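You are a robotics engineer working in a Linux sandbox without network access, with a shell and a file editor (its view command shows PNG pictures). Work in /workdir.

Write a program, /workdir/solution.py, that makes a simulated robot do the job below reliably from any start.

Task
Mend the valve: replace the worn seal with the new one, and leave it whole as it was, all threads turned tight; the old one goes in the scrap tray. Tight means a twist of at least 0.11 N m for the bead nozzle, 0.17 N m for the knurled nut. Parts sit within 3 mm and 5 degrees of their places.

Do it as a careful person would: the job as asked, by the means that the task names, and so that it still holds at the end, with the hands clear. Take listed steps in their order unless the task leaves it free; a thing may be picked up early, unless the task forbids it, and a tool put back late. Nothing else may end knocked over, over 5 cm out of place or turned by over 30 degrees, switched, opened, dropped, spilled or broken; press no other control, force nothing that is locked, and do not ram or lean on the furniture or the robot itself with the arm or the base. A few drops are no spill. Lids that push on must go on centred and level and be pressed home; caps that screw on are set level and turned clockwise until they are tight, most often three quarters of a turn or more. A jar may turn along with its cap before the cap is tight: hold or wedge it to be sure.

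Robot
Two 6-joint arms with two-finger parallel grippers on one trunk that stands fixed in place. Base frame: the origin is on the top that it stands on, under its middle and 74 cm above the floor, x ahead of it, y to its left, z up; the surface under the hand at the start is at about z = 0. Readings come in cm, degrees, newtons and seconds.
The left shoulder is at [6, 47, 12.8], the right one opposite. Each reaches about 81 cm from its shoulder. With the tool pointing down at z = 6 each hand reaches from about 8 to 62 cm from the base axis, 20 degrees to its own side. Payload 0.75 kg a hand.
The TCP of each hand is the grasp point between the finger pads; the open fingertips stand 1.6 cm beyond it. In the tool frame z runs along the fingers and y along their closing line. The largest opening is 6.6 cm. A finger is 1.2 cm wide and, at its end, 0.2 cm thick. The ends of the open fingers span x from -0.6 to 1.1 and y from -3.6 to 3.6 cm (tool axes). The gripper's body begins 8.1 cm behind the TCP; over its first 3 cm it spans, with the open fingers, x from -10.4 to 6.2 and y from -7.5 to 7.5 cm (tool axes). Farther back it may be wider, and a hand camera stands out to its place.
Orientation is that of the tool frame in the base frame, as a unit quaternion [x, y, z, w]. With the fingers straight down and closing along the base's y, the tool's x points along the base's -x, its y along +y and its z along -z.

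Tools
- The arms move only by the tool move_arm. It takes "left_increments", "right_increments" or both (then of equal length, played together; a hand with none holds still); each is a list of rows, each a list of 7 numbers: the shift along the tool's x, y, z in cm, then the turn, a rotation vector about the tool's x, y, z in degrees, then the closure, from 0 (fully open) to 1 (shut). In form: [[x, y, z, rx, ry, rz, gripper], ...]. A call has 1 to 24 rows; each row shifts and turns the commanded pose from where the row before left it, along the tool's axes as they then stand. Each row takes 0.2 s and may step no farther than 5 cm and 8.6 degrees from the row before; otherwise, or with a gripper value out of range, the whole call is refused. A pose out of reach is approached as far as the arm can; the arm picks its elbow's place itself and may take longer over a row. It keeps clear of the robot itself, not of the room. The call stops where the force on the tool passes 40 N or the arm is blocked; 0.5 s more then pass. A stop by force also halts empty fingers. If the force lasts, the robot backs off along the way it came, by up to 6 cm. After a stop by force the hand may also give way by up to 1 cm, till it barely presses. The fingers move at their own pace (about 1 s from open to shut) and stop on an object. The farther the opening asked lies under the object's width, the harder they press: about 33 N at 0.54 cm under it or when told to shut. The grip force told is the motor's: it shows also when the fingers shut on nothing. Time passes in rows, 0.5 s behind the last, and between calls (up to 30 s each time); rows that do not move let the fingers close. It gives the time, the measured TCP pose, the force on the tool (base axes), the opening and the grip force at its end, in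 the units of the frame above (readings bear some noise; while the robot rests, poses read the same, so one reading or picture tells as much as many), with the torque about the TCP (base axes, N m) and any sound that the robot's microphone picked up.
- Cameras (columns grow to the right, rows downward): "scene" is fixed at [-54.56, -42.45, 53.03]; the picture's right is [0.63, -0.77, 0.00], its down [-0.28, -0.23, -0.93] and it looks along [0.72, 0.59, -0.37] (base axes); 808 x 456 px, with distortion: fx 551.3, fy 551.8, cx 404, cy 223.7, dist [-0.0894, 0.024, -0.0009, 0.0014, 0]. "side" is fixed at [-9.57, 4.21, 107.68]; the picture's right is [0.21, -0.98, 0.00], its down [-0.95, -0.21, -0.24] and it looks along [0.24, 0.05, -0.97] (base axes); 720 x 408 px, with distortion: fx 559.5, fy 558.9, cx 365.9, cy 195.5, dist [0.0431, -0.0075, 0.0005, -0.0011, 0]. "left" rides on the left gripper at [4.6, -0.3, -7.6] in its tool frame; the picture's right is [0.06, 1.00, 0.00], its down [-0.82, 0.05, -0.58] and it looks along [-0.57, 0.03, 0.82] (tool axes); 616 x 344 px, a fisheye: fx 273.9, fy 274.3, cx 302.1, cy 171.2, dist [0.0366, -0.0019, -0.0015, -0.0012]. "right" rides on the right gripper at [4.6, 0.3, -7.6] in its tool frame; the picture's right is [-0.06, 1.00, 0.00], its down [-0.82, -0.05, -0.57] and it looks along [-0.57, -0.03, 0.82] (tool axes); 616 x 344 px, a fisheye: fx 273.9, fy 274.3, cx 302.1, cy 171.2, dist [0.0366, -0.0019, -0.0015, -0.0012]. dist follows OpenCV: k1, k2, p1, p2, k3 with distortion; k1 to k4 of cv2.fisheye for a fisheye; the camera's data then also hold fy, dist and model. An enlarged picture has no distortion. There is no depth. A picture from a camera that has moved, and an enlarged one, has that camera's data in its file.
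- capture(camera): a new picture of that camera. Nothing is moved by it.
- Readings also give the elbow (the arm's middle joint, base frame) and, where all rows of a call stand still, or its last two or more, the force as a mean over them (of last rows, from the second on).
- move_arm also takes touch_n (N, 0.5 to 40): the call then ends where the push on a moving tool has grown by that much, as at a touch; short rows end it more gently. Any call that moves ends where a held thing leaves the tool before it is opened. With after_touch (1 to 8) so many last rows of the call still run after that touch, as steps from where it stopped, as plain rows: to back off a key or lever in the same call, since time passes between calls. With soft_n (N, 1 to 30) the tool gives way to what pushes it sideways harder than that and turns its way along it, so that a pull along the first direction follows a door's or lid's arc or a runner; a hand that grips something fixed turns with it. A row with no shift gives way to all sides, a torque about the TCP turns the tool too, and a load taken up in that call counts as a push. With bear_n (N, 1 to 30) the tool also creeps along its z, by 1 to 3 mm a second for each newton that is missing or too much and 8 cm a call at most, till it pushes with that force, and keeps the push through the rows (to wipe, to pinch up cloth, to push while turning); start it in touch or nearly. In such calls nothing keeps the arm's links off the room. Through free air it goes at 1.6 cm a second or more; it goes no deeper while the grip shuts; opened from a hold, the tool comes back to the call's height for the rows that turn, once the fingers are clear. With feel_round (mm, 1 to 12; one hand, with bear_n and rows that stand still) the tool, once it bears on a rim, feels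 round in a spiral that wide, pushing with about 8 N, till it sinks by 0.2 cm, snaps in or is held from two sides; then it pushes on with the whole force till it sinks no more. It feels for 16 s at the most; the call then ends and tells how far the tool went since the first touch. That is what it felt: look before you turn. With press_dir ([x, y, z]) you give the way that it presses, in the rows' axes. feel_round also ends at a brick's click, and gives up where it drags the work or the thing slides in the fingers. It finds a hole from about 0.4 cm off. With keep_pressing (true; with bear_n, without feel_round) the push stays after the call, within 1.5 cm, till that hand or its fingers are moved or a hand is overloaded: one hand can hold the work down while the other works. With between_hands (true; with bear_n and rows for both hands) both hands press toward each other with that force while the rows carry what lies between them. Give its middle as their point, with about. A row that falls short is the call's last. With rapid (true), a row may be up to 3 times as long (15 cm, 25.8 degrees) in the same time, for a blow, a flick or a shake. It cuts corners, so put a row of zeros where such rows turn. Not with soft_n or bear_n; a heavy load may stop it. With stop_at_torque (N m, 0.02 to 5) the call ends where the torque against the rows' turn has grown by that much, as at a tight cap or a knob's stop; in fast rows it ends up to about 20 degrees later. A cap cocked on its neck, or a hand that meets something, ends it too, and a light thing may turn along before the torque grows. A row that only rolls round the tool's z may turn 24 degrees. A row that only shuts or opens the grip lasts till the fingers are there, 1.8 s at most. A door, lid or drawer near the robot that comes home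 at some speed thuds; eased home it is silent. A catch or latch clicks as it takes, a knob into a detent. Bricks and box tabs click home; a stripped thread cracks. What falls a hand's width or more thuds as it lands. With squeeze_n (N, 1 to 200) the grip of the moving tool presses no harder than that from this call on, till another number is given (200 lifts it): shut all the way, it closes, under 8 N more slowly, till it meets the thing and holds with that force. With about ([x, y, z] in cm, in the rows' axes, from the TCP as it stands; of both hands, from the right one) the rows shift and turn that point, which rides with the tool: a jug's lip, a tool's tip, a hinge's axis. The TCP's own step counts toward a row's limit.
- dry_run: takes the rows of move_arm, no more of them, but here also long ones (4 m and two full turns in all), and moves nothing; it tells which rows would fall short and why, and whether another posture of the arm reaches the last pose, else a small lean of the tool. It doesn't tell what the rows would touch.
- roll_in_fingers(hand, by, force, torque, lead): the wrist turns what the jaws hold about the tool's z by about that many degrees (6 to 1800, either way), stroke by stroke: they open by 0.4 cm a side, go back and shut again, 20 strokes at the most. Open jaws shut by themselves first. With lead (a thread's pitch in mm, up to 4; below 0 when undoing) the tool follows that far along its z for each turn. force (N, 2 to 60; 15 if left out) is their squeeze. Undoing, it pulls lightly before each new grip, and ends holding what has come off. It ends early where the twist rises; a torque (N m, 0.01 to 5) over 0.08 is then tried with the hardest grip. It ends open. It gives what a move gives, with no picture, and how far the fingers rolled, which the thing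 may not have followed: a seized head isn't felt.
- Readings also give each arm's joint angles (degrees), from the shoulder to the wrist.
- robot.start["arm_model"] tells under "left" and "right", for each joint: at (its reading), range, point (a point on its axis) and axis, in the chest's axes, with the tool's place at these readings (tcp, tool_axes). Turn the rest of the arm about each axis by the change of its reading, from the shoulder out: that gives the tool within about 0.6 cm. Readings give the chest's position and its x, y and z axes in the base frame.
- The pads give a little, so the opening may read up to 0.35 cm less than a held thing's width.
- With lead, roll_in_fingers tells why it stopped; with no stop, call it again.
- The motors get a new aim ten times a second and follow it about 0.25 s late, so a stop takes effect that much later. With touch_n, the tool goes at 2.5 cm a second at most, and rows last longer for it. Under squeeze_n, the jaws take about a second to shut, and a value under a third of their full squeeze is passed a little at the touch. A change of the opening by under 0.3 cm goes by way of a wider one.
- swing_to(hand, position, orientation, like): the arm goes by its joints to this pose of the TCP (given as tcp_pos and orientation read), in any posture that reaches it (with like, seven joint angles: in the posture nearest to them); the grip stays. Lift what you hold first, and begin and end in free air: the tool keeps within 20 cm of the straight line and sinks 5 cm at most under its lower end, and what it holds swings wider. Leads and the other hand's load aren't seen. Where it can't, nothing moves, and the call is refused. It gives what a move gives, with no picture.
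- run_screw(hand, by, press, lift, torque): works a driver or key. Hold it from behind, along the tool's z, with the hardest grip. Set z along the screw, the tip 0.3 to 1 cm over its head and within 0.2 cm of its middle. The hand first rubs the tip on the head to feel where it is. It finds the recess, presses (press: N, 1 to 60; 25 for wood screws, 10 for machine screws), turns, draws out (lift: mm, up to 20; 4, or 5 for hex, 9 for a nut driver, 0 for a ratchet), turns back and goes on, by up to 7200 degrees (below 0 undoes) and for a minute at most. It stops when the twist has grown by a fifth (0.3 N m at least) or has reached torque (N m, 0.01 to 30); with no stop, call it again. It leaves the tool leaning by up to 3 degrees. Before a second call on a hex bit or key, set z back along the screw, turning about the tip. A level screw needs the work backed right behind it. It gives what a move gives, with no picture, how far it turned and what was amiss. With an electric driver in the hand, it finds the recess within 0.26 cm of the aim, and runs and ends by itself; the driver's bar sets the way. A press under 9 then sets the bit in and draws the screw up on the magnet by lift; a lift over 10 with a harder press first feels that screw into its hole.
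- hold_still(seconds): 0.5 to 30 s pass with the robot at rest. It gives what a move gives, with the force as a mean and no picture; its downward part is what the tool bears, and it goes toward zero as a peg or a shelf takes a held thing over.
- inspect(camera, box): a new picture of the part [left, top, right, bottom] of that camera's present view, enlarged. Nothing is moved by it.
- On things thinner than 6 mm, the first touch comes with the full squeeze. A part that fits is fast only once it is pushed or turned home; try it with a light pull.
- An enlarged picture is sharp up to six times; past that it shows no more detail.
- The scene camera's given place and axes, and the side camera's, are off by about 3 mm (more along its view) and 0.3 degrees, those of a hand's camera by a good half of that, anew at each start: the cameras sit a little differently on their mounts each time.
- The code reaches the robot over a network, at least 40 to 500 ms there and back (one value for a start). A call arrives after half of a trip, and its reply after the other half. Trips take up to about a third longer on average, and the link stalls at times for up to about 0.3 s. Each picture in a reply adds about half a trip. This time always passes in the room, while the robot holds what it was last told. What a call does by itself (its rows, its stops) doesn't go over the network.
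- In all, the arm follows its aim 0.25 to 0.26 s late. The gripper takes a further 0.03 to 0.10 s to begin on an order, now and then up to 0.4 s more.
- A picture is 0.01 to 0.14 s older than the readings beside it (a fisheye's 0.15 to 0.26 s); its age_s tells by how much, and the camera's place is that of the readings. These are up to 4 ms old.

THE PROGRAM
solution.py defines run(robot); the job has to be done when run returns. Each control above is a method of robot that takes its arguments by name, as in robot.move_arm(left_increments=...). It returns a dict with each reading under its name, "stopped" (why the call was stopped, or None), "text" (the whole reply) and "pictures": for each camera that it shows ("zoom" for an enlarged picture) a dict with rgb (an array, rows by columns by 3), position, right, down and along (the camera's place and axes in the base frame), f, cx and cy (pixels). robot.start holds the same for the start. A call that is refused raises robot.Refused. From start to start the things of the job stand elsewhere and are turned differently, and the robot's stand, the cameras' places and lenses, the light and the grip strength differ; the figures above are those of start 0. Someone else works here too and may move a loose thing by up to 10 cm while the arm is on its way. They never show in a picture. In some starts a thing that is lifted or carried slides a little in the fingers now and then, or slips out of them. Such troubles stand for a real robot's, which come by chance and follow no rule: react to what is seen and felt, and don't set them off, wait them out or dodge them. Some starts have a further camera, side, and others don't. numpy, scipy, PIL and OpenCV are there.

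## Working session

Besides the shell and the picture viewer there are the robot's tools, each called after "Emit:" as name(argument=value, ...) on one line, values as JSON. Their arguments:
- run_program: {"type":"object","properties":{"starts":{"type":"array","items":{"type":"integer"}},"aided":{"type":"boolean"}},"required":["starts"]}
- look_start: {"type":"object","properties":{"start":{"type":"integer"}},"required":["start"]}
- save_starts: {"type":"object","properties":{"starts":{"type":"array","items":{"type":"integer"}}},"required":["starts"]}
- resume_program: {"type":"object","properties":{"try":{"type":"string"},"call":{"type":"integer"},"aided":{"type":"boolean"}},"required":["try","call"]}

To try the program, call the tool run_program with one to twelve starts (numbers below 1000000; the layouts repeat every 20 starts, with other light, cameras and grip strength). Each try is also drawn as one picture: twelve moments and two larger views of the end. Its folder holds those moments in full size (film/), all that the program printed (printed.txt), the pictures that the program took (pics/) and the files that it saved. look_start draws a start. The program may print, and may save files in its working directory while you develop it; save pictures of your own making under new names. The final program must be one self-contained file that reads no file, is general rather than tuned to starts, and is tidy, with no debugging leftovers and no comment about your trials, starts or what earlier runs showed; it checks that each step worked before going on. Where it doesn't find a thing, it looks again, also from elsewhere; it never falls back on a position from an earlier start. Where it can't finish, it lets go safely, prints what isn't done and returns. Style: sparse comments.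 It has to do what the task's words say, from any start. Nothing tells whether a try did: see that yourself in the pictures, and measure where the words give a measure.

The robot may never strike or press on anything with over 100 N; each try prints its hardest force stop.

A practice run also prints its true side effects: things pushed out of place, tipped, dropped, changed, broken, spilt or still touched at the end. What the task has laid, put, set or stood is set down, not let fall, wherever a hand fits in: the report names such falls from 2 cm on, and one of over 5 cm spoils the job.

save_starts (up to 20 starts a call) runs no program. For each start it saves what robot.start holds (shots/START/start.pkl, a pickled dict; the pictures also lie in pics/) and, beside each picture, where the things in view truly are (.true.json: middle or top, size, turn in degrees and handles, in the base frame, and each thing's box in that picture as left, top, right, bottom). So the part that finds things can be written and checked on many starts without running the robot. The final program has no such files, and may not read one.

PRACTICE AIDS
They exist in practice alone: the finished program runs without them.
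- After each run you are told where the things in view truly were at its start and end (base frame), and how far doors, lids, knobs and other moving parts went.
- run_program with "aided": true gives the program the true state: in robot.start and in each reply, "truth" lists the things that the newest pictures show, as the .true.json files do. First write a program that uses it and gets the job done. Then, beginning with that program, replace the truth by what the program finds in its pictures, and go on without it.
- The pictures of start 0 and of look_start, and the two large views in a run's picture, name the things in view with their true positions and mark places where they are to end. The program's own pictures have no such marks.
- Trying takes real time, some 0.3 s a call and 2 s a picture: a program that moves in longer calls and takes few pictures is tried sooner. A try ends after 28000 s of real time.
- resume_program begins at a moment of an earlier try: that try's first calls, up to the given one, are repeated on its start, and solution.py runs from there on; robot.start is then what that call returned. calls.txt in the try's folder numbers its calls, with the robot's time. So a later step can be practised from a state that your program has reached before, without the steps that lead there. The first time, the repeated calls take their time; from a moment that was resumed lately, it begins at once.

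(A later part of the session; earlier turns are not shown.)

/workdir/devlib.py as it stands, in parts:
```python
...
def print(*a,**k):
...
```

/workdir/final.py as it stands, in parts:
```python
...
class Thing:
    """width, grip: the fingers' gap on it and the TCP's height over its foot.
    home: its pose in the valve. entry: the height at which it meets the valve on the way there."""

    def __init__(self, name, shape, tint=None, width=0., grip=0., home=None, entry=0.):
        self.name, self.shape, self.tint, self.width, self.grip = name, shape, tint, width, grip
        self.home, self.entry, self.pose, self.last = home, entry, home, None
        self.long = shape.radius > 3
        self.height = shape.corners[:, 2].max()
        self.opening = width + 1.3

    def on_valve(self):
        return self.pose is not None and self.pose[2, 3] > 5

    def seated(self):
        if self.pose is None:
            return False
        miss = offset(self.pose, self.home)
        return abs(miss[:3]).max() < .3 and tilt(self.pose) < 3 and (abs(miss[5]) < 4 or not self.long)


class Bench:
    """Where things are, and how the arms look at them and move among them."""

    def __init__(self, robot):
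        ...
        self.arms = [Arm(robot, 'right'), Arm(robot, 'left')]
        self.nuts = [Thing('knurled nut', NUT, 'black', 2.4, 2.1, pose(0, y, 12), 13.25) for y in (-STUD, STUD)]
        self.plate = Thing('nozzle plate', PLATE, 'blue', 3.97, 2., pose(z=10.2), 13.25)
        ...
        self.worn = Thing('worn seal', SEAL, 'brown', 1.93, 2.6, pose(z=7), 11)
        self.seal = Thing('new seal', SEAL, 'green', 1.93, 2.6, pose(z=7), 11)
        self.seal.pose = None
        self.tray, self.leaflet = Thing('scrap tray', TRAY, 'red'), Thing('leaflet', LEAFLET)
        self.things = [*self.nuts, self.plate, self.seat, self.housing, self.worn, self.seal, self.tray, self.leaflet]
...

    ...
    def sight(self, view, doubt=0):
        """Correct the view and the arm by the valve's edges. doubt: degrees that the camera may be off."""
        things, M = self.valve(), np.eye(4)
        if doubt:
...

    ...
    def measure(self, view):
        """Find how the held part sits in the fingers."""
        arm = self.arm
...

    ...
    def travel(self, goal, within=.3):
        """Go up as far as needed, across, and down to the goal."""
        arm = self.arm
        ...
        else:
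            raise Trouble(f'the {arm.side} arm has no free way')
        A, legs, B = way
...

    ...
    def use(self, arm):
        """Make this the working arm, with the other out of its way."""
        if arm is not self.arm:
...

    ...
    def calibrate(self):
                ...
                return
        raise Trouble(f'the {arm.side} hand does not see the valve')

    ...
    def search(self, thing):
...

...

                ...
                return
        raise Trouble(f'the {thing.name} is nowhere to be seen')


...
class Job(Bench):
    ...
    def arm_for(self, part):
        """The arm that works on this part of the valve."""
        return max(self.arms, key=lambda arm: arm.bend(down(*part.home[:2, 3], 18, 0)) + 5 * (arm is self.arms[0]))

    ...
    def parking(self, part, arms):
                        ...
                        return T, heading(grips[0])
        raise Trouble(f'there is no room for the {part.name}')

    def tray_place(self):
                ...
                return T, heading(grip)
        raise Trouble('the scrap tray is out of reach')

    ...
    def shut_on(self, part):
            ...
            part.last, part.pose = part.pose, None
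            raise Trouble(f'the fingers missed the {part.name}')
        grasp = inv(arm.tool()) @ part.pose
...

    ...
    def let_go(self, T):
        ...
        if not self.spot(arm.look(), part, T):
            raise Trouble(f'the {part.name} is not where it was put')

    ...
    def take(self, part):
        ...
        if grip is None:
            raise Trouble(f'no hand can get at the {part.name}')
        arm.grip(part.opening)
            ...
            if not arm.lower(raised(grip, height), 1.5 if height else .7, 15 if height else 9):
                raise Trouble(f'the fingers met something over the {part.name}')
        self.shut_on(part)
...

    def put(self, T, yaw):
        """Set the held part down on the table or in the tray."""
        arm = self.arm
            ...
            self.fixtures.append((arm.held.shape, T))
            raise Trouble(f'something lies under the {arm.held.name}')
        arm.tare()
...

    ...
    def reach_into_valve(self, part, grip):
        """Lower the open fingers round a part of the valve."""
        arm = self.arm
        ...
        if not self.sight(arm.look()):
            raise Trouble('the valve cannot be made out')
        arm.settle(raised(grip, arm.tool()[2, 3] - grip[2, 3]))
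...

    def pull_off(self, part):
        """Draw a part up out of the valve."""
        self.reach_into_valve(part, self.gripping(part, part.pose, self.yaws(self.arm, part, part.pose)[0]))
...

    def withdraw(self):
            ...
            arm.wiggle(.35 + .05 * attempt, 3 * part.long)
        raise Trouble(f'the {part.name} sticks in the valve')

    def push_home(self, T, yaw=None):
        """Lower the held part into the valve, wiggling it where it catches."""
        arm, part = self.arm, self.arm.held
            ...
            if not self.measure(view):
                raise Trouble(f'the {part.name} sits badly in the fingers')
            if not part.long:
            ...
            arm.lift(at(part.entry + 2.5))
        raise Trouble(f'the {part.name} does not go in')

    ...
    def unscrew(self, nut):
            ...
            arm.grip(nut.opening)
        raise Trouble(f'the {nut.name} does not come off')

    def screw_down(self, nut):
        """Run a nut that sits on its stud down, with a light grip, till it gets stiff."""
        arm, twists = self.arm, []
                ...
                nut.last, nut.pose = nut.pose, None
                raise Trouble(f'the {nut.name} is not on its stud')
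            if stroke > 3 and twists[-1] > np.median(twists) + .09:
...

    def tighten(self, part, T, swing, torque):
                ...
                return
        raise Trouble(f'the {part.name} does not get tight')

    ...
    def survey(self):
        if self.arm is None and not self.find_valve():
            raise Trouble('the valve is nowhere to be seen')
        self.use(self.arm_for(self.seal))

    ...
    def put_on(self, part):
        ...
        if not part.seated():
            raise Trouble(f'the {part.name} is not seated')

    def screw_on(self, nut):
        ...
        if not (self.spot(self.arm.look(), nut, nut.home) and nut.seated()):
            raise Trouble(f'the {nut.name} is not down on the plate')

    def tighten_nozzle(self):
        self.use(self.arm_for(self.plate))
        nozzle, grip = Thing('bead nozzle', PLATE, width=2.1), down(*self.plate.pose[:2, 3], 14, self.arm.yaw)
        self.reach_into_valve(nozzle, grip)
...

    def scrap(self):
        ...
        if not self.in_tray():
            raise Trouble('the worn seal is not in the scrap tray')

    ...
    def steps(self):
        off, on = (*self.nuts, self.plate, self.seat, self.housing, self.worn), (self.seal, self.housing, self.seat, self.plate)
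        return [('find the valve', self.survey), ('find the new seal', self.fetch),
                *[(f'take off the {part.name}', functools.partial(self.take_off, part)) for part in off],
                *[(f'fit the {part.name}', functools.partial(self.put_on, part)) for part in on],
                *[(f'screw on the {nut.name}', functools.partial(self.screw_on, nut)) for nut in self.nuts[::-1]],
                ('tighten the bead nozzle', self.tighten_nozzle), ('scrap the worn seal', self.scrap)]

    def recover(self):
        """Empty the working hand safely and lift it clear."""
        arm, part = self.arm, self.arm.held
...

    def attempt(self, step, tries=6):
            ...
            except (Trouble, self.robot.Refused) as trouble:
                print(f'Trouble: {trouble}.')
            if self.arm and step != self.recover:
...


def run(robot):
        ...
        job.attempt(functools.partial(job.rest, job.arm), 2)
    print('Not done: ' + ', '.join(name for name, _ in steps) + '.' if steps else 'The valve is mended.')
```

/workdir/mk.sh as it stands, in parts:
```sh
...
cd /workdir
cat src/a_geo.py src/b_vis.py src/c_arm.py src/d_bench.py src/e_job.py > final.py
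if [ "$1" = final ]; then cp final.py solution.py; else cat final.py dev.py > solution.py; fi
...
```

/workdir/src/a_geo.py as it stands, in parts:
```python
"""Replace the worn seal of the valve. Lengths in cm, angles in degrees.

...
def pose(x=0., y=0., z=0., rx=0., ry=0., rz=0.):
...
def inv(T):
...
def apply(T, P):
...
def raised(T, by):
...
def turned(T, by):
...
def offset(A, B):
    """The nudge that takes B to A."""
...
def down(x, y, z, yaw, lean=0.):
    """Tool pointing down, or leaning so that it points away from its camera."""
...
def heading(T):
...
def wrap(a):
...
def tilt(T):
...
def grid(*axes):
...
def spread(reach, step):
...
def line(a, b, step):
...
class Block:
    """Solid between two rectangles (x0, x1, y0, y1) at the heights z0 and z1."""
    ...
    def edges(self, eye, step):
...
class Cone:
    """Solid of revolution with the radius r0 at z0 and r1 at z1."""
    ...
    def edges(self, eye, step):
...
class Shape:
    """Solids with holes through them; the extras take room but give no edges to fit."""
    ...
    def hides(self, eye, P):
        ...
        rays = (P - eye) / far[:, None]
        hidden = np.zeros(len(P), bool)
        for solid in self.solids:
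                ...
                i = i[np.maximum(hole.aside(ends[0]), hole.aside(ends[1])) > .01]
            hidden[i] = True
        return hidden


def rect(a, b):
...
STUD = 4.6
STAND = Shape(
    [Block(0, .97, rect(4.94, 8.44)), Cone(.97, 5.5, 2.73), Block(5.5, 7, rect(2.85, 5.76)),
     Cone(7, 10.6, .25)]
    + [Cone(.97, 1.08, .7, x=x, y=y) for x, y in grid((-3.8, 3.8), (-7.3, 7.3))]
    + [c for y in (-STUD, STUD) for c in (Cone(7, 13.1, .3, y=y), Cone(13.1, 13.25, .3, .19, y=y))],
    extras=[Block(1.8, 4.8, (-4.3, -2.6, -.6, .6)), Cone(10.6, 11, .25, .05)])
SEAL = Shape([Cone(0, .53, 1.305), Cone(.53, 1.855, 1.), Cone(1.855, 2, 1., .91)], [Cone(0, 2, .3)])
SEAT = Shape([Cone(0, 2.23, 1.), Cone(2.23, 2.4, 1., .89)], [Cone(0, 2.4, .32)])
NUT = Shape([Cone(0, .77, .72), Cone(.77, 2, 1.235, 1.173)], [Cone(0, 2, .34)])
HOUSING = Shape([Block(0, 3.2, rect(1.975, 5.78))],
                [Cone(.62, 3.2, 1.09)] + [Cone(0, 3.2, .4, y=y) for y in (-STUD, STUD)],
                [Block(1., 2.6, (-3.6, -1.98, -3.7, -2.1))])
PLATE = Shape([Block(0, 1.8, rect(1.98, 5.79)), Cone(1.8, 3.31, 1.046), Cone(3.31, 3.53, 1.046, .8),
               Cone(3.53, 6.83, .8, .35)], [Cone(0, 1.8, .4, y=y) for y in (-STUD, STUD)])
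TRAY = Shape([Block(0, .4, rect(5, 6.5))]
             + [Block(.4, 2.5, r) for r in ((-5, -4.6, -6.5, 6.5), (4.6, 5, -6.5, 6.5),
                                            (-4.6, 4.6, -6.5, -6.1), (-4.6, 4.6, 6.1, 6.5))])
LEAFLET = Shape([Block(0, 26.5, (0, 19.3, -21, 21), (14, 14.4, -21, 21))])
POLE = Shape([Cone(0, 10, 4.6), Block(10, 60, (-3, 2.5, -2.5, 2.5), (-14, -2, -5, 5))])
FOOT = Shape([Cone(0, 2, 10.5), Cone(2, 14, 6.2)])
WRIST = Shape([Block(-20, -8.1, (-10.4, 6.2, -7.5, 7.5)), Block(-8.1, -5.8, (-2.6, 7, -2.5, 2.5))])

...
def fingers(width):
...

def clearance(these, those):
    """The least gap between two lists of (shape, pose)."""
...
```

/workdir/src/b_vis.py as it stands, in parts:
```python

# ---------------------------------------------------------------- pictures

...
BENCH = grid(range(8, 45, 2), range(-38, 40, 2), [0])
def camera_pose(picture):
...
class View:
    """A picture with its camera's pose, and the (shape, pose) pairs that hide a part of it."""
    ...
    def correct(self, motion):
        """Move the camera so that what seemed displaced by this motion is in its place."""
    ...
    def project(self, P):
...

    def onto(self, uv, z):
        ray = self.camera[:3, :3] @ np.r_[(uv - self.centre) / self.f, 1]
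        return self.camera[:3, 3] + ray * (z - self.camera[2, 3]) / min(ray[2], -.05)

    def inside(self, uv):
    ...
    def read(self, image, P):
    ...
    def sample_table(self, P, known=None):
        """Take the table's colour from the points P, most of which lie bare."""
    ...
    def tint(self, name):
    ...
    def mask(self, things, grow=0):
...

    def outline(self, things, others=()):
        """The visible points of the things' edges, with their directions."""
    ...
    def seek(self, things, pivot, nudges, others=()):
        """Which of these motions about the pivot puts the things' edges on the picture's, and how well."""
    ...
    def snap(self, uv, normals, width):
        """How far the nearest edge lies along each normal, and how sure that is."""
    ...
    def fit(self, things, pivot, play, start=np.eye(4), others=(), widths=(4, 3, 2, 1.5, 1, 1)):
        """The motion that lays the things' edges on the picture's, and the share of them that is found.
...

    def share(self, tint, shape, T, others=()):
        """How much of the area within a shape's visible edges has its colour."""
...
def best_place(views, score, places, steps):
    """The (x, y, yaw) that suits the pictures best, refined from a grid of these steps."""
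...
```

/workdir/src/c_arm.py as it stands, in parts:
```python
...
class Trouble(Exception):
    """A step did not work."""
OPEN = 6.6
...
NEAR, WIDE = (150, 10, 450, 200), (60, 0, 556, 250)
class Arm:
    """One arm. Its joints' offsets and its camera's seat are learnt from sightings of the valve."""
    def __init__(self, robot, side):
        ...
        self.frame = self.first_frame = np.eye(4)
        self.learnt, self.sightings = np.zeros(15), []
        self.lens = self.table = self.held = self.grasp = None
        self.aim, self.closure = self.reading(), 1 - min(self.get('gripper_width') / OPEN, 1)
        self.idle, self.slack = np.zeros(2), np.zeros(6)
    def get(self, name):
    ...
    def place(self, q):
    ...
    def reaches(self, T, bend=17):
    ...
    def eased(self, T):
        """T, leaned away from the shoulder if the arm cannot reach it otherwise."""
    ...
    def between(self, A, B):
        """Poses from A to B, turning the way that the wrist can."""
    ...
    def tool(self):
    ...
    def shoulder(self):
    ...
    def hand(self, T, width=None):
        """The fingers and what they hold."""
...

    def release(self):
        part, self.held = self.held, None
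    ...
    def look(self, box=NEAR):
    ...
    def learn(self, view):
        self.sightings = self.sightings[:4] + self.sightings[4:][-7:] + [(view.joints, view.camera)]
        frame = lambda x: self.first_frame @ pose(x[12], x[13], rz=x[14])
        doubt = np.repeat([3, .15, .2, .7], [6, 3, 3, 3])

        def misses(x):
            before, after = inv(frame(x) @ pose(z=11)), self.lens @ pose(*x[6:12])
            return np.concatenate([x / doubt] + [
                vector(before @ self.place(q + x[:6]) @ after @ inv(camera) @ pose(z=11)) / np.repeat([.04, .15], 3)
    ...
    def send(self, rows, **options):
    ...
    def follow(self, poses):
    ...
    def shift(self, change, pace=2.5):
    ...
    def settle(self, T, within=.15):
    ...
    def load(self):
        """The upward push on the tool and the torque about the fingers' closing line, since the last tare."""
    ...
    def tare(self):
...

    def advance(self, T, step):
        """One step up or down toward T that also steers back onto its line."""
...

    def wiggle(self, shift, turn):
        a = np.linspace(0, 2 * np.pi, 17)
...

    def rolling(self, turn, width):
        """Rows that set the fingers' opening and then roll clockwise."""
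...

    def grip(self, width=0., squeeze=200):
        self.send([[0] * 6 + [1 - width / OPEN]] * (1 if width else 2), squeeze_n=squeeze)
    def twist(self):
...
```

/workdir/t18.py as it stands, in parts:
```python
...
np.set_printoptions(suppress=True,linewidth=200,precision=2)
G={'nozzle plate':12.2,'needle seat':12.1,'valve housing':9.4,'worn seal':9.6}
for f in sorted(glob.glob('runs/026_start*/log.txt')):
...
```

```bash
cd /workdir && cp -r src src_026 && python3 - <<'EOF'
import re
def sub(f,a,b,n=1):
    s=open(f).read();assert s.count(a)>=1,(f,a);open(f,'w').write(s.replace(a,b) if n==0 else s.replace(a,b,n))
g='src/a_geo.py'
sub(g,"SEAL = Shape([Cone(0, .53, 1.305), Cone(.53, 1.855, 1.), Cone(1.855, 2, 1., .91)], [Cone(0, 2, .3)])",
"SEAL = Shape([Cone(0, .01, 1.305), Cone(.53, 1.855, 1.), Cone(1.855, 2, 1., .91)], [Cone(0, 2, .3)],\n             [Cone(.01, .53, 1.295)])")
sub(g,"WRIST = Shape([Block(-20, -8.1, (-10.4, 6.2, -7.5, 7.5)), Block(-8.1, -5.8, (-2.6, 7, -2.5, 2.5))])",
"WRIST = Shape([Block(-12, -8.1, rect(2.7, 7.5)), Block(-15, -8.1, (-11, 2.7, -2.7, 2.7)),\n               Block(-10, -5.8, (2.7, 6.5, -1.7, 1.7)), Block(-22, -12, rect(3.5, 3.5))])")
sub(g,'''def clearance(these, those):''','''def lowest(shape, T):
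    return apply(T, shape.corners)[:, 2].min()


def lying(shape, x, y, z=0., yaw=0., tip=0.):
    """The pose of a shape tipped by this angle, with its middle over x, y and its lowest point at z."""
    T = pose(x, y, rz=yaw) @ pose(ry=tip) @ pose(z=-shape.middle[2])
    return raised(T, z - lowest(shape, T))


def within(point, things):
    return any(shape.gap(apply(inv(T), [point]))[0] < 0 for shape, T in things)


def hidden(point, eye, things):
    return any(shape.hides(apply(inv(T), eye), apply(inv(T), [point]))[0] for shape, T in things)


def clearance(these, those):''')
sub(g,'''        hidden = np.zeros(len(P), bool)''','''        behind = np.zeros(len(P), bool)''')
sub(g,'''            hidden[i] = True
        return hidden''','''            behind[i] = True
        return behind''')
v='src/b_vis.py'
sub(v,'''    def onto(self, uv, z):
        ray = self.camera[:3, :3] @ np.r_[(uv - self.centre) / self.f, 1]
        return self.camera[:3, 3] + ray * (z - self.camera[2, 3]) / min(ray[2], -.05)
''','''    def rays(self, uv):
        return np.c_[(uv - self.centre) / self.f, np.ones(len(uv))]

    def onto(self, uv, z):
        rays = self.rays(uv) @ self.camera[:3, :3].T
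        return self.camera[:3, 3] + rays * (z - self.camera[2, 3]) / np.minimum(rays[:, 2:], -.05)
''')
sub(v,'''    def outline(self, things, others=()):''','''    def patches(self, tint, known):
        """Masks of the patches of this colour that neither the hand nor the known things account for."""
        coloured, covered = self.tint(tint) > .5, self.mask(self.screens, 2)
        strange = coloured & ~covered
        solids = [(Shape([solid]), T) for shape, T in known for solid in shape.solids]
        for solid in sorted(solids, key=lambda s: -apply(s[1], s[0].corners)[:, 2].max()):
            own = self.mask([solid]) & ~covered
            covered |= own
            if coloured[own].sum() > .3 * own.sum():
                strange &= cv2.dilate(own.astype(np.uint8), np.ones((9, 9), np.uint8)) == 0
        labels = cv2.connectedComponents(cv2.medianBlur(strange.astype(np.uint8), 3))[1]
        return [labels == label + 1 for label in np.flatnonzero(np.bincount(labels.ravel())[1:] > 20)]

    def outline(self, things, others=()):''')
sub(v,'''    def share(self, tint''','''    def fingertips(self, width):
        """The point midway between the open fingertips in the camera's frame, judged by their gap."""
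        P = apply(self.tool, grid(np.arange(0, .7, .1), (-width / 2, width / 2), [1.6]))
        expected = self.project(P)
        seen = expected.copy()
        for reach in (5, 3, 1.5):
            miss = self.snap(seen, np.tile([1., 0], (len(P), 1)), reach)[0]
            seen[:, 0] += np.tile(np.median(miss.reshape(-1, 2), 0), len(P) // 2)
        gap, gap_seen = ((uv[1::2, 0] - uv[::2, 0]).mean() for uv in (expected, seen))
        return self.rays(seen).mean(0) * apply(inv(self.camera), P)[:, 2].mean() * gap / gap_seen

    def share(self, tint''')
c='src/c_arm.py'
sub(c,"self.learnt, self.sightings = np.zeros(15), []","self.learnt, self.sightings, self.tips = np.zeros(15), [], []")
sub(c,'''        frame = lambda x: self.first_frame @ pose(x[12], x[13], rz=x[14])
        doubt = np.repeat([3, .15, .2, .7], [6, 3, 3, 3])
''','''        if not self.held and self.get('gripper_width') > 5:
            self.tips.append(view.fingertips(self.get('gripper_width')))
        frame = lambda x: self.first_frame @ pose(x[12], x[13], rz=x[14])
        doubt, tip = np.repeat([3, .15, .3, .2, .7], [6, 2, 1, 3, 3]), np.median(self.tips, 0)
''')
sub(c,"return np.concatenate([x / doubt] + [","return np.concatenate([x / doubt, (apply(after, tip)[1:] - (0, 1.6)) / .04] + [")
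s=open(c).read()
a=s.index('    def advance(self');b=s.index('    def wiggle(')
s=s[:a]+'''    def advance(self, T, step, play):
        """One step up or down toward T that also steers back to within this play of its line."""
        here = self.tool()
        z = np.clip(T[2, 3], here[2, 3] - step, here[2, 3] + step)
        miss, dead = offset(self.eased(raised(T, z - T[2, 3])), here), play * np.array([1, 1, 0, 5, 5, 5])
        self.shift((miss - np.clip(miss, -dead, dead)) * [.5, .5, 1, .5, .5, .5], max(.2, step / 2))

    def lower(self, T, step=1., push=12, torque=np.inf, play=.03):
        """Sink to T and tare on the way's friction; False where something bears harder than this."""
        loads = []
        for _ in range(int((self.tool()[2, 3] - T[2, 3] + 3) / step) + 8):
            if self.tool()[2, 3] - T[2, 3] < .12:
                self.idle = self.idle + max(loads or [0 * self.idle], key=lambda load: load[0])
                return True
            self.advance(raised(T, -.05), step, play)
            loads.append(self.load())
            if loads[-1][0] > (1.5 if abs(loads[-1][1]) > torque else push):
                break
        return False

    def lift(self, T, step=.7, pull=15, play=.12):
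        """Rise to T; False where the tool is held back."""
        self.tare()
        for _ in range(int((T[2, 3] - self.tool()[2, 3] + 3) / step) + 8):
            before = self.tool()[2, 3]
            if T[2, 3] - before < .3:
                return True
            self.advance(raised(T, .3), step, play)
            if self.load()[0] < -pull and self.tool()[2, 3] - before < step / 2:
                break
        return False

'''+s[b:]
a=s.index('    def rolling(');b=s.index('    def grip(')
s=s[:a]+'''    def rolling(self, turn, width, wait=0):
        """Rows that set the fingers' opening, wait so many rows, and roll clockwise."""
        closure, n = 1 - width / OPEN, int(np.ceil(abs(turn) / 24))
        return [[0] * 6 + [closure]] * wait + [[0] * 5 + [turn / n, closure]] * n

'''+s[b:]
s=s.replace('''    def release(self):''','''    def slant(self):
        """The angle between the fingers and the axis of what they hold."""
        return np.degrees(np.arctan2(self.grasp[2, 0], -self.grasp[2, 2]))

    def holding(self, T, yaw=0.):
        """The tool's pose that holds its part at T, a round one turned by the yaw."""
        return turned(T, 0 if self.held.long else yaw) @ inv(self.grasp)

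    def release(self):''')
open(c,'w').write(s)
EOF
cat > src/d_bench.py <<'EOF'


# ---------------------------------------------------------------- the bench

FLOORS = 0, .4, .97, 7, 10.2, 12  # heights on which a loose part can come to rest


class Thing:
    """width, grip: the fingers' gap on it and the TCP's height over its foot.
    home: its pose in the valve. entry: the height at which it meets the valve on the way there.
    rests: the angles by which it may lie tipped."""

    def __init__(self, name, shape, tint=None, width=0., grip=0., home=None, entry=0., rests=()):
        self.name, self.shape, self.tint, self.width, self.grip = name, shape, tint, width, grip
        self.home, self.entry, self.rests = home, entry, (0, *rests)
        self.pose, self.last = home, None
        self.long = shape.radius > 3
        self.opening = width + 1.3

    def middle(self, T):
        return apply(T, [0, 0, min(self.shape.middle[2], 1.6)])

    def on_valve(self):
        if self.pose is None or self.home is None:
            return False
        return self.pose[2, 3] > 5 and np.hypot(*offset(self.pose, self.home)[:2]) < 1.2 and tilt(self.pose) < 25

    def seated(self):
        if not self.on_valve():
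            return False
        miss = offset(self.pose, self.home)
        return abs(miss[:3]).max() < .3 and tilt(self.pose) < 3 and (abs(miss[5]) < 4 or not self.long)

    def attitudes(self, T):
        """Every way in which it may lie where it would stand at T."""
        return [lying(self.shape, *T[:3, 3], heading(T) + turn, tip)
                for tip in self.rests for turn in (range(0, 360, 30) if tip % 180 else [0])]

    def lose(self):
        if self.pose is not None:
            self.last, self.pose = self.pose, None


class Bench:
    """Where things are, and how the arms look at them and move among them."""

    def __init__(self, robot):
        self.robot, self.arm = robot, None
        self.arms = [Arm(robot, 'right'), Arm(robot, 'left')]
        self.nuts = [Thing('knurled nut', NUT, 'black', 2.4, 2.1, pose(0, y, 12), 13.25, (56, 92, 180))
                     for y in (-STUD, STUD)]
        self.plate = Thing('nozzle plate', PLATE, 'blue', 3.97, 2.3, pose(z=10.2), 13.25)
        self.seat = Thing('needle seat', SEAT, 'brass', 1.95, 3.1, pose(z=9), 11, (90, 180))
        self.housing = Thing('valve housing', HOUSING, 'steel', 3.96, 2.4, pose(z=7), 13.25)
        self.worn = Thing('worn seal', SEAL, 'brown', 1.93, 2.65, pose(z=7), 11, (103, 180))
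        self.seal = Thing('new seal', SEAL, 'green', 1.93, 2.65, pose(z=7), 11, (103, 180))
        self.seal.pose = None
        self.tray, self.leaflet = Thing('scrap tray', TRAY, 'red'), Thing('leaflet', LEAFLET)
        self.things = [*self.nuts, self.plate, self.seat, self.housing, self.worn, self.seal, self.tray, self.leaflet]
        self.fixtures = [(STAND, pose())]

    def placed(self, *but):
        return self.fixtures + [(t.shape, t.pose) for t in self.things if t.pose is not None and t not in but]

    def valve(self):
        return [(STAND, pose())] + [(t.shape, t.pose) for t in self.things if t.on_valve()]

    def other(self, arm):
        return self.arms[1 - self.arms.index(arm)]

    # -- seeing

    def fixed_views(self, frame):
        views = []
        for name in ('side', 'scene'):
            if name in self.robot.start['pictures']:
                picture = self.robot.capture(camera=name)['pictures'][name]
                views.append(View(picture, inv(frame) @ camera_pose(picture)))
                views[-1].sample_table(apply(inv(frame), BENCH))
        return views

    def find_valve(self):
        views = self.fixed_views(pose())
        x, y, yaw = best_place(views, valve_score, grid(range(8, 50), range(-30, 31), spread(30, 15)), (1, 1, 10))[0]
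        T, fits = pose(x, y, rz=yaw), []
        things = [(shape, T @ U) for shape, U in self.valve()]
        for view in views:
            M = view.seek(things, T, grid(spread(4, .25), spread(4, .25), [0], [0], [0], spread(12, 3)))[0]
            fits.append(view.fit(things, T, [3, 3, .3, .3, .3, 10], M, widths=(2, 1.5, 1, 1)))
        M, quality = max(fits, key=lambda fit: fit[1])
        if quality < .55:
            return False
        frame = pose(*(M @ T)[:2, 3], rz=heading(M @ T))
        for arm in self.arms:
            arm.frame = arm.first_frame = frame
        self.fixtures[1:] = [(POLE, inv(frame))] + [(FOOT, pose(*arm.shoulder())) for arm in self.arms]
        return True

    def find_leaflet(self, view):
        places = grid(range(2, 40, 2), range(-40, 41, 2), spread(45, 5))
        (x, y, yaw), score = best_place([view, *self.fixed_views(self.arm.frame)], leaflet_score, places, (2, 2, 5))
        if score > .6:
            self.leaflet.pose = pose(x, y, rz=yaw)

    def sight(self, view, doubt=0):
        """Correct the view and the arm by the valve's edges. doubt: degrees that the camera may be off."""
        things, M = self.valve(), np.eye(4)
        if doubt:
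            turns = grid([0], [0], spread(1, 1), spread(doubt, .5), spread(doubt, .5), spread(.6 * doubt, 2))
            M = view.seek(things, view.camera, turns)[0]
        M, quality = view.fit(things, pose(z=11), np.repeat([.3, 1], 3) * (1 + doubt), M,
                              widths=(6, 4, 3, 2, 1.5, 1, 1))
        if quality > .55:
            view.correct(M)
            self.arm.learn(view)
        return quality > .55

    def match(self, view, thing, T, reach):
        """The pose near T that suits the picture (anywhere over T if that is the thing's home), and how well."""
        things, others = [(thing.shape, T)], self.placed(thing)
        if T is thing.home:
            heights, tips = np.arange(0, thing.entry - T[2, 3] + .3, .1), spread(15 * thing.long, 1.5)
            nudges, play = grid([0], [0], heights, tips, [0], [0]), [.12, .12, 1, 3, 1, 1 if thing.long else .1]
            pivot = T
        else:
            across, tipped = spread(reach, max(.1, reach / 15)), 25 < tilt(T) < 155
            turns = spread(10, 10) if tipped else spread(6 * reach * thing.long, 1.5)
            nudges = grid(across, across, [0], [0], [0], turns)
            play = [reach, reach, .4, .05, .05, 5 * reach if thing.long or tipped else .05]
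            pivot = pose(*thing.middle(T))
        M, quality = view.fit(things, pivot, play, view.seek(things, pivot, nudges, others)[0], others)
        return M @ T, quality

    def spot(self, view, thing, poses, reach=1.):
        """Look for a thing near any of these poses, and note where it is."""
        others = self.placed(thing)
        T, quality = max((self.match(view, thing, T, reach) for T in poses),
                         key=lambda fit: (fit[1] - .45) * len(view.outline([(thing.shape, fit[0])], others)))
        found = quality > .52 and view.share(thing.tint, thing.shape, T, others) > .3
        if found:
            thing.pose = T
        else:
            thing.lose()
        return found

    def hints(self, view, thing):
        """Poses at which the thing would stand in a patch of its colour, the likeliest first."""
        others, hints = self.placed(thing), []
        rise, yaw_before = 1.4 * thing.middle(pose())[2], 0 if thing.last is None else heading(thing.last)
        for patch, floor in itertools.product(view.patches(thing.tint, others), FLOORS):
            uv = np.argwhere(patch)[:, ::-1]
            P = view.onto(uv[::len(uv) // 200 + 1], floor + rise)
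            (x, y), _, yaw = cv2.minAreaRect(P[:, :2].astype(np.float32))
            if (abs(apply(self.arm.frame, [x, y, 0])[:2] - (30, 0)) > (35, 58)).any() \
                    or within([x, y, floor + .1], others) or floor and not within([x, y, floor - .1], others):
                continue
            for turn in (yaw, yaw + 90) if thing.long else (yaw_before,):
                T = pose(x, y, floor, rz=yaw_before + wrap(2 * (turn - yaw_before)) / 2)
                area = view.mask([(thing.shape, T)])
                hints.append(((area & patch).sum() / (area | patch).sum(), T))
        return [T for overlap, T in sorted(hints, key=lambda hint: -hint[0]) if overlap > .15]

    def measure(self, view):
        """Find how the held part sits in the fingers."""
        arm, others = self.arm, self.valve()
        things, view.screens = view.screens[1:], view.screens[:1]
        pivot = view.tool @ pose(.3, 0, .8)
        play = [1, .15, 1, .7, 10, .7 if arm.held.long else .1]
        slides = grid(spread(1.2, .1), [0], spread(1.5, .1), [0], spread(20, 4), [0])
        kept, slid = (view.fit(things, pivot, play, start, others)
                      for start in (np.eye(4), view.seek(things, pivot, slides, others)[0]))
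        M, quality = slid if slid[1] > kept[1] + .07 else kept
        if quality > .45:
            arm.grasp = inv(view.tool) @ M @ things[0][1]
        view.screens = arm.hand(view.tool)
        return quality > .45

    # -- moving

    def room(self, arm, T, width=None):
        return clearance(arm.hand(T, width) + [(WRIST, T)], self.placed())

    def way(self, start, goal):
        """Legs of poses across from over the start to over the goal, as low and straight as there is room."""
        arm = self.arm
        needed = min(1.5, self.room(arm, start) - .1, self.room(arm, arm.eased(goal)) - .1)
        middle, (low, high) = (start[:2, 3] + goal[:2, 3]) / 2, sorted((start[2, 3], goal[2, 3]))
        for via in sorted(grid(spread(12, 6), spread(12, 6)), key=np.linalg.norm):
            for z in np.arange(low, max(high, 26) + 1.5, 1.5):
                A, B = (raised(T, max(z - T[2, 3], 0)) for T in (start, goal))
                stops = [A, pose(*middle + via, z) @ pose(*-B[:3, 3]) @ B, B] if via.any() else [A, B]
                legs = [arm.between(a, b) for a, b in zip(stops, stops[1:])]
                if all(self.room(arm, T) > needed for leg in legs for T in leg[::-1]) \
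                        and all(arm.reaches(T) for leg in legs for T in leg[::-3]):
                    return A, legs, B
        raise Trouble(f'the {arm.side} arm has no free way')

    def travel(self, goal, within=.3):
        """Go up as far as needed, across, and down to the goal."""
        arm, start = self.arm, self.arm.tool()
        A, legs, B = self.way(start, goal)
        if A[2, 3] > start[2, 3]:
            arm.follow(arm.between(start, raised(A, .6)))
            arm.settle(raised(A, .3), .4)
        for leg in legs:
            arm.follow(leg)
        if B[2, 3] > goal[2, 3]:
            arm.settle(B, .4)
            arm.follow(arm.between(B, goal))
        arm.settle(goal, within)

    def rest(self, arm):
        self.arm = arm
        self.travel(inv(arm.frame) @ down(28, -44 * np.sign(arm.yaw), 30, 0), 1.)

    def use(self, arm):
        """Make this the working arm, with the other out of its way."""
        if arm is not self.arm:
            self.rest(self.other(arm))
            self.arm = arm
        if len(arm.sightings) < 4:
            self.calibrate()

    def look_at(self, target, height, turn=0, box=NEAR):
        """A view of the target from this height over it, or from higher and farther back if need be."""
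        arm, yaw = self.arm, self.arm.yaw + turn
        away, places = arm.shoulder() - target[:2], []
        swerve = wrap(np.degrees(np.arctan2(*-away[::-1])) - yaw)
        for rise, back in grid(range(0, 16, 5), spread(28, 2)):
            x, y = target[:2] + back * away / np.linalg.norm(away)
            T = down(x, y, target[2] + height + rise, yaw + np.clip(swerve, -4 * abs(back), 4 * abs(back)))
            T = T @ pose(.3 * (height + rise) - 1)
            blind = not within(target, self.placed()) and hidden(target, apply(T, [4.6, 0, -7.6]), self.placed())
            places.append((rise + abs(back) + 20 * blind, T))
        for _, T in sorted(places, key=lambda place: place[0]):
            if arm.reaches(T, 25) and self.room(arm, T) > 3:
                self.travel(T, 1.)
                return arm.look(box)
        return None

    def calibrate(self):
        arm = self.arm
        arm.grip(OPEN)
        for height, turn in ((19, -90), (14, -40), (13, 45), (12, 0), (16, 0), (16, -60), (15, 20)):
            view = self.look_at(np.array([0, .01, 10]), height, turn * np.sign(arm.yaw))
            if view and self.sight(view, 4 if arm.sightings else 10) and self.leaflet.pose is None:
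                self.find_leaflet(arm.look(WIDE))
            if len(arm.sightings) >= 4:
                return
        raise Trouble(f'the {arm.side} hand does not see the valve')

    def whereabouts(self, thing):
        """Where to look for a thing, and with the hand turned how far."""
        last = [] if thing.last is None else [np.r_[thing.last[:2, 3], 1]]
        yield from itertools.product(last, [0])
        for view in self.fixed_views(self.arm.frame):
            yield from ((thing.middle(T), 0) for T in self.hints(view, thing)[:2])
        yield from itertools.product(last, (-90, 90))
        for x, y in ((18, -25), (35, -25), (15, 0), (42, 0), (35, 25), (18, 25)):
            yield apply(inv(self.arm.frame), [x, y, 1]), 0

    def search(self, thing):
        """Find a loose thing, wherever and however it lies."""
        for target, turn in self.whereabouts(thing):
            if not self.arm.held:
                above = down(*target[:2], 12, 0)
                self.use(max(self.arms, key=lambda arm: arm.bend(above) + 99 * (arm is self.arm and arm.bend(above) > 32)))
            turn *= np.sign(self.arm.yaw)
            wide = self.look_at(target, 15, turn, WIDE)
            for T in self.hints(wide, thing)[:3] if wide else ():
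                close = self.look_at(thing.middle(T), 10, turn)
                if close and self.spot(close, thing, thing.attitudes(T), 1.5):
                    return
        raise Trouble(f'the {thing.name} is nowhere to be seen')
EOF
cat > src/e_job.py <<'EOF'


# ---------------------------------------------------------------- the job

SWING, LEAN = 96, 40
ROOMS = 1.2, .6, .1
NUT_TORQUE, NOZZLE_TORQUE = .17, .11


class Job(Bench):

    # -- where and how to hold

    def arm_for(self, part):
        """The arm that works on this part of the valve."""
        return max(self.arms, key=lambda arm: arm.bend(down(*part.home[:2, 3], 18, 0)) + 5 * (arm is self.arms[0]))

    def grips(self, arm, part, T, slant=0, turn=135):
        """Tool poses that close across a part lying at T, those along its axis first."""
        waist, found = part.grip - 1.1 if tilt(T) < 25 else min(part.grip - 1.1, 1.5), []
        spins = (arm.yaw, -arm.yaw) if part.long else spread(180, 15)[:-1] + (arm.yaw - heading(T)) * (tilt(T) < 25)
        for lean, spin in grid(spread(slant, 10), spins):
            grip = T @ pose(z=waist, rz=spin) @ pose(ry=180 - lean) @ pose(-.25, 0, -1.1)
            swerve = abs(wrap(heading(grip) - arm.yaw))
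            if tilt(grip) > 176 - LEAN and abs(grip[2, 1]) < .3 and (swerve <= turn or part.long):
                sunk = lowest(part.shape, T) + .3 - lowest(fingers(part.opening), grip)
                found.append((10 * abs(lean) + swerve + 600 * abs(grip[2, 1]), raised(grip, max(sunk, 0))))
        return [grip for _, grip in sorted(found, key=lambda one: one[0])]

    def grip_for(self, arm, part, T, rooms=ROOMS, slant=0, turn=135):
        """The best of the grips that the arm reaches with this much room round the hand."""
        others = self.placed(part)
        for room, grip in itertools.product(rooms, self.grips(arm, part, T, slant, turn)):
            if arm.reaches(grip, 24) and arm.reaches(arm.eased(raised(grip, 7))) and all(
                    clearance([(fingers(part.opening), U), (WRIST, U)], others) > room
                    for U in (grip, raised(grip, 3), arm.eased(raised(grip, 7)))):
                return grip
        return None

    def parking(self, takers):
        """A free pose on the table for the held part, as upright as the hand can lean, in reach of the takers."""
        arm, part, slant = self.arm, self.arm.held, self.arm.slant()
        rest = min(rest for rest in part.rests if abs(slant) - rest < LEAN + (15 if rest else 27))
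        tip = np.clip(np.sign(slant) * rest, slant - LEAN, slant + LEAN)
        toward = sum(a.shoulder() for a in (arm, *takers))
        places = sorted(grid(spread(30, 1.5), spread(33, 1.5)),
                        key=lambda p: np.linalg.norm(p - 8 * toward / np.linalg.norm(toward)))
        for (gap, room, bend), (x, y) in itertools.product(((3.7, 1.8, 34), (2.5, 1.2, 27)), places):
            if apply(arm.frame, [x, y, 0])[0] < 7 or min(a.bend(down(x, y, 3, 0)) for a in (arm, *takers)) < bend \
                    or clearance([(part.shape, pose(x, y))], self.placed()) < gap + 3 * (abs(slant) > 25):
                continue
            for yaw in [0] if part.long else arm.yaw + spread(45, 15):
                T, after = (lying(part.shape, x, y, 0, yaw, angle) for angle in (tip, np.sign(slant) * rest))
                tools = arm.holding(T), arm.eased(arm.holding(raised(T, 5)))
                if all(arm.reaches(U, bend) and self.room(arm, U, part.opening) > room
                       for U, bend in zip(tools, (24, 17))) \
                        and all(self.grip_for(a, part, after, [room], max(rest - 25, 0), 50) is not None for a in takers):
                    return T
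        raise Trouble(f'there is no room for the {part.name}')

    def tray_place(self):
        for x, y in sorted(grid(spread(2, 1), spread(3, 1)), key=np.linalg.norm):
            T = pose(*apply(self.tray.pose, [x, y, .4]))
            grip = self.grip_for(self.arm, self.worn, T, [.6])
            if grip is not None and self.arm.reaches(grip @ pose(1)):
                return turned(T, heading(grip))
        raise Trouble('the scrap tray is out of reach')

    # -- taking and setting down

    def shut_on(self, part):
        arm, T = self.arm, part.pose
        arm.grip()
        part.lose()
        excess = arm.get('gripper_width') - part.width
        if not -.35 < excess < (.35 if tilt(T) < 25 else .8):
            raise Trouble(f'the fingers missed the {part.name}')
        grasp = inv(arm.tool()) @ T
        grasp = grasp @ pose(rz=0 if part.long else heading(inv(grasp)))
        arm.held, arm.grasp = part, pose(y=-part.middle(grasp)[1]) @ grasp

    def back_off(self, by):
        self.arm.lift(raised(self.arm.tool(), by), 2.)

    def let_go(self, T):
        """Open, rise, and see where the part has come to rest: at T, unless it was held aslant."""
        arm = self.arm
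        aslant, part = abs(arm.slant()) > 25, arm.release()
        arm.grip(max(part.opening, arm.get('gripper_width') + 1))
        self.back_off(5)
        if aslant or not self.spot(arm.look(), part, [T]):
            self.locate(part)

    def locate(self, part):
        """Find a part whose place is not known: in the valve if it was last there, else anywhere."""
        if part.pose is None and part.last is not None and part.home is not None \
                and np.hypot(*offset(part.last, part.home)[:2]) < 3:
            self.use(self.arm_for(part))
            self.travel(down(*part.home[:2, 3], 19, self.arm.yaw))
            self.spot(self.arm.look(), part, [part.home])
        if part.pose is None:
            self.search(part)

    def take(self, part, slant=0):
        """Take a loose part with the working arm."""
        arm, grip = self.arm, self.grip_for(self.arm, part, part.pose, ROOMS, slant)
        if grip is None:
            raise Trouble(f'the {arm.side} hand cannot get at the {part.name}')
        arm.grip(part.opening + .5 * (tilt(part.pose) > 25))
        self.travel(raised(grip, 7))
        for height, step in ((3, 1.5), (0, .7)):
            before = part.pose
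            if not self.spot(arm.look(), part, [before]):
                raise Trouble(f'the {part.name} is not where it was')
            grip = part.pose @ inv(before) @ grip
            arm.settle(raised(grip, arm.tool()[2, 3] - grip[2, 3]))
            arm.tare()
            if not arm.lower(raised(grip, height), step, 15 if height else 9) and arm.tool()[2, 3] > grip[2, 3] + .4:
                part.lose()
                raise Trouble(f'the fingers met something over the {part.name}')
        self.shut_on(part)
        self.back_off(3.5)

    def put(self, T):
        """Set the held part down on the table or in the tray."""
        arm = self.arm
        self.travel(arm.holding(raised(T, 4)))
        self.measure(arm.look())
        arm.tare()
        if not arm.lower(arm.holding(raised(T, .9)), 1., 15):
            self.fixtures.append((arm.held.shape, T))
            raise Trouble(f'something lies under the {arm.held.name}')
        arm.lower(arm.holding(raised(T, -.7)), .25, 4)
        here = arm.tool() @ arm.grasp
        self.let_go(pose(*here[:2, 3], T[2, 3], rz=heading(here)))

    def park(self, taker):
        self.put(self.parking([taker]))

    def bring(self, part, arm):
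        """Move and right a loose part till this arm can take it straight from above."""
        for _ in range(5):
            self.locate(part)
            if part.on_valve() or self.grip_for(arm, part, part.pose, ROOMS[:2]) is not None:
                return
            slant = 0 if part.long else 180
            for room, taker in itertools.product(ROOMS, (arm, self.other(arm))):
                if self.grip_for(taker, part, part.pose, [room], slant) is not None:
                    break
            else:
                break
            self.use(taker)
            self.take(part, slant)
            self.park(arm)
        part.lose()
        raise Trouble(f'no hand can get at the {part.name}')

    def pick(self, part, arm):
        self.bring(part, arm)
        self.use(arm)
        (self.pull_off if part.on_valve() else self.take)(part)

    # -- work in the valve

    def reach_into_valve(self, part, grip):
        """Lower the open fingers round a part of the valve."""
        arm = self.arm
        arm.grip(part.opening)
        self.travel(raised(grip, max((18.6 if part.shape is NUT else 17.3) - grip[2, 3], 3)), .15)
        if not self.sight(arm.look()):
            part.lose()
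            raise Trouble('the valve cannot be made out')
        arm.settle(raised(grip, arm.tool()[2, 3] - grip[2, 3]))
        arm.tare()
        if not (arm.lower(raised(grip, 1)) and arm.lower(grip, .5)) and arm.tool()[2, 3] > grip[2, 3] + .3:
            part.lose()
            raise Trouble(f'the fingers met something over the {part.name}')

    def pull_off(self, part):
        """Draw a part up out of the valve."""
        T = part.pose if tilt(part.pose) > 3 else pose(*part.pose[:3, 3], rz=heading(part.pose))
        self.reach_into_valve(part, self.grips(self.arm, part, T)[0])
        self.shut_on(part)
        self.withdraw()

    def withdraw(self):
        arm, part = self.arm, self.arm.held
        clear = raised(part.home, max(part.entry, 12) + 1.8 - part.home[2, 3])
        for attempt in range(5):
            if arm.lift(arm.holding(clear, heading(arm.tool()))):
                return
            arm.shift(np.array([0, 0, -.3, 0, 0, 0]))
            arm.wiggle(.35 + .05 * attempt, 3 * part.long)
            self.measure(arm.look())
        raise Trouble(f'the {part.name} sticks in the valve')

    def push_home(self, T):
        """Lower the held part into the valve, wiggling it where it catches."""
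        arm, part = self.arm, self.arm.held
        at = lambda z: arm.holding(raised(T, z - T[2, 3]), arm.yaw)
        foot = lambda: (arm.tool() @ arm.grasp)[2, 3]
        self.travel(at(max(part.entry + 3, 15)), .15)
        for _ in range(4):
            view = arm.look()
            if not self.measure(view):
                raise Trouble(f'the {part.name} sits badly in the fingers')
            if not part.long:
                self.sight(view)
            arm.settle(at(foot()), .12)
            arm.tare()
            if arm.lower(at(part.entry + .4), .5):
                caught = []
                while len(caught) < 4 or caught[-4] - caught[-1] > .5:
                    arm.lower(at(T[2, 3] - .5), .3, 3.5, .16 if part.long else np.inf, .12)
                    if foot() < T[2, 3] + .25:
                        return
                    caught.append(foot())
                    arm.wiggle(.3 + .1 * min(len(caught), 3), 3 * part.long)
                    self.measure(arm.look())
            self.withdraw()
            arm.lift(at(part.entry + 2.5))
        raise Trouble(f'the {part.name} does not go in')

    # -- threads

    def unscrew(self, nut):
        arm = self.arm
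        start = down(*nut.home[:2, 3], 14.5, arm.yaw - SWING / 2)
        self.reach_into_valve(nut, start)
        for strokes in (26 if nut.seated() else 2, 3, 3, 4, 6, 10):
            for stroke in range(strokes):
                if stroke % 6 == 0:
                    arm.settle(start, .12)
                arm.send(arm.rolling(-SWING, 0, 1) + [[0] * 6 + [1]] + arm.rolling(SWING, nut.opening, 1), squeeze_n=200)
            arm.settle(raised(start, .15), .12)
            nut.pose = raised(nut.home, .6)
            self.shut_on(nut)
            if arm.lift(raised(start, 2.2), .5, 10):
                return
            arm.lower(start, .5, 25)
            nut.pose = arm.release().last
            arm.grip(nut.opening)
        raise Trouble(f'the {nut.name} does not come off')

    def screw_down(self, nut):
        """Run a nut that sits on its stud down, with a light grip, till it gets stiff."""
        arm, twists = self.arm, []
        start = down(*nut.home[:2, 3], 14.3, arm.yaw - SWING / 2)
        self.reach_into_valve(nut, turned(start, SWING))
        for stroke in range(40):
            if stroke % 6 == 0:
                arm.settle(turned(start, SWING), .12)
            arm.send(arm.rolling(SWING, 0, 4), squeeze_n=15)
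            twists.append(arm.twist())
            if abs(arm.get('gripper_width') - nut.width) > .35:
                nut.lose()
                raise Trouble(f'the {nut.name} is not on its stud')
            if min(twists[-2:]) > min(np.median(twists), .06) + .08:
                break
            arm.send(arm.rolling(-SWING, nut.opening, 2))
        arm.grip(nut.opening)
        self.tighten(nut, turned(start, SWING / 2), 60, NUT_TORQUE)

    def tighten(self, part, T, swing, torque):
        """Twist clockwise in small steps till the wrist tells, twice over, well more than this torque."""
        arm, start = self.arm, turned(T, swing / 2)
        for _ in range(4):
            arm.follow(arm.between(arm.tool(), start))
            arm.settle(start, .1)
            idle = []
            for _ in range(4):
                arm.send(arm.rolling(2, part.opening))
                idle.append(arm.twist())
            arm.grip()
            if abs(arm.get('gripper_width') - part.width) > .35:
                raise Trouble(f'the fingers missed the {part.name}')
            twists, turn = [0], 0
            while turn < swing and min(twists[-2:]) < torque + .07:
                step = 3 if twists[-1] < torque + .07 else .5
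                arm.send(arm.rolling(step, 0))
                twists.append(arm.twist() - np.mean(idle[1:]))
                turn += step
            arm.grip(part.opening)
            if np.median(twists[-3:]) > torque + .05:
                self.back_off(5)
                return
        raise Trouble(f'the {part.name} does not get tight')

    # -- steps; each may be begun again from wherever a mishap left it

    def survey(self):
        if self.arm is None and not self.find_valve():
            raise Trouble('the valve is nowhere to be seen')
        self.use(self.arm_for(self.seal))

    def fetch(self):
        self.bring(self.seal, self.arm_for(self.seal))

    def tray_arm(self):
        self.locate(self.tray)
        return max(self.arms, key=lambda arm: arm.bend(down(*self.tray.pose[:2, 3], 6, 0)))

    def take_off(self, part):
        self.locate(part)
        if part.on_valve():
            self.use(self.arm_for(part))
            (self.unscrew if part in self.nuts else self.pull_off)(part)
            self.park(self.arms[1] if part is self.worn else self.arm)
        elif part.pose[2, 3] > 5:
            self.pick(part, self.arm_for(part))
            self.park(self.arm)

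    def put_on(self, part):
        self.locate(part)
        if not part.seated():
            self.pick(part, self.arm_for(part))
            self.push_home(pose(*self.housing.pose[:2, 3] * .7) @ part.home if part is self.seat else part.home)
            self.let_go(part.home)
        if not part.seated():
            raise Trouble(f'the {part.name} is not seated')

    def screw_on(self, nut):
        self.locate(nut)
        if not nut.on_valve():
            self.pick(nut, self.arm_for(nut))
            self.push_home(raised(nut.home, .6))
            self.let_go(nut.home)
        if not nut.on_valve():
            raise Trouble(f'the {nut.name} is not on its stud')
        self.use(self.arm_for(nut))
        self.screw_down(nut)
        if not (self.spot(self.arm.look(), nut, [nut.home]) and nut.seated()):
            raise Trouble(f'the {nut.name} is not down on the plate')

    def tighten_nozzle(self):
        self.use(self.arm_for(self.plate))
        nozzle, grip = Thing('bead nozzle', PLATE, width=2.1), down(*self.plate.pose[:2, 3], 14, self.arm.yaw)
        self.reach_into_valve(nozzle, grip)
        self.tighten(nozzle, grip, 40, NOZZLE_TORQUE)

    def scrap(self):
        arm = self.tray_arm()
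        self.locate(self.worn)
        if not self.in_tray():
            self.pick(self.worn, arm)
            view = self.look_at(self.tray.middle(self.tray.pose), 9, 0, WIDE)
            if not (view and self.spot(view, self.tray, [self.tray.pose])):
                self.tray.lose()
                self.search(self.tray)
            self.put(self.tray_place())
        if not self.in_tray():
            raise Trouble('the worn seal is not in the scrap tray')

    def in_tray(self):
        return (abs(apply(inv(self.tray.pose), self.worn.middle(self.worn.pose))) < (4.2, 5.7, 2.4)).all()

    def steps(self):
        off = *self.nuts, self.plate, self.seat, self.housing, self.worn
        on = self.seal, self.housing, self.seat, self.plate
        return [('find the valve', self.survey), ('find the new seal', self.fetch),
                *[(f'take off the {part.name}', functools.partial(self.take_off, part)) for part in off],
                *[(f'fit the {part.name}', functools.partial(self.put_on, part)) for part in on],
                *[(f'screw on the {nut.name}', functools.partial(self.screw_on, nut)) for nut in self.nuts[::-1]],
                ('tighten the bead nozzle', self.tighten_nozzle), ('scrap the worn seal', self.scrap)]

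    def recover(self):
        """Empty the working hand safely and lift it clear."""
        arm, part = self.arm, self.arm.held
        if part:
            here = arm.tool() @ arm.grasp
            if np.hypot(*offset(here, part.home)[:2]) > 1 or here[2, 3] > part.entry:
                self.back_off(2)
                self.park(arm)
                return
            arm.tare()
            arm.lower(arm.holding(part.home, heading(arm.tool())), .3, 8, play=.12)
            arm.release()
        arm.grip(np.clip(arm.get('gripper_width') + 1.3, 3.2, OPEN))
        self.back_off(np.clip(20 - arm.tool()[2, 3], 0, 6))

    def attempt(self, step, tries=6):
        for _ in range(tries):
            try:
                step()
                return True
            except (Trouble, self.robot.Refused) as trouble:
                print(f'Trouble: {trouble}.')
            if self.arm and step != self.recover:
                self.attempt(self.recover, 3)
        return False


def run(robot):
    job = Job(robot)
    steps = job.steps()
    while steps and job.attempt(steps[0][1]):
        del steps[0]
    if job.arm:
        job.attempt(functools.partial(job.rest, job.arm), 2)
    print('Not done: ' + ', '.join(name for name, _ in steps) + '.' if steps else 'The valve is mended.')
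EOF
./mk.sh
```

```text
1444 final.py
```

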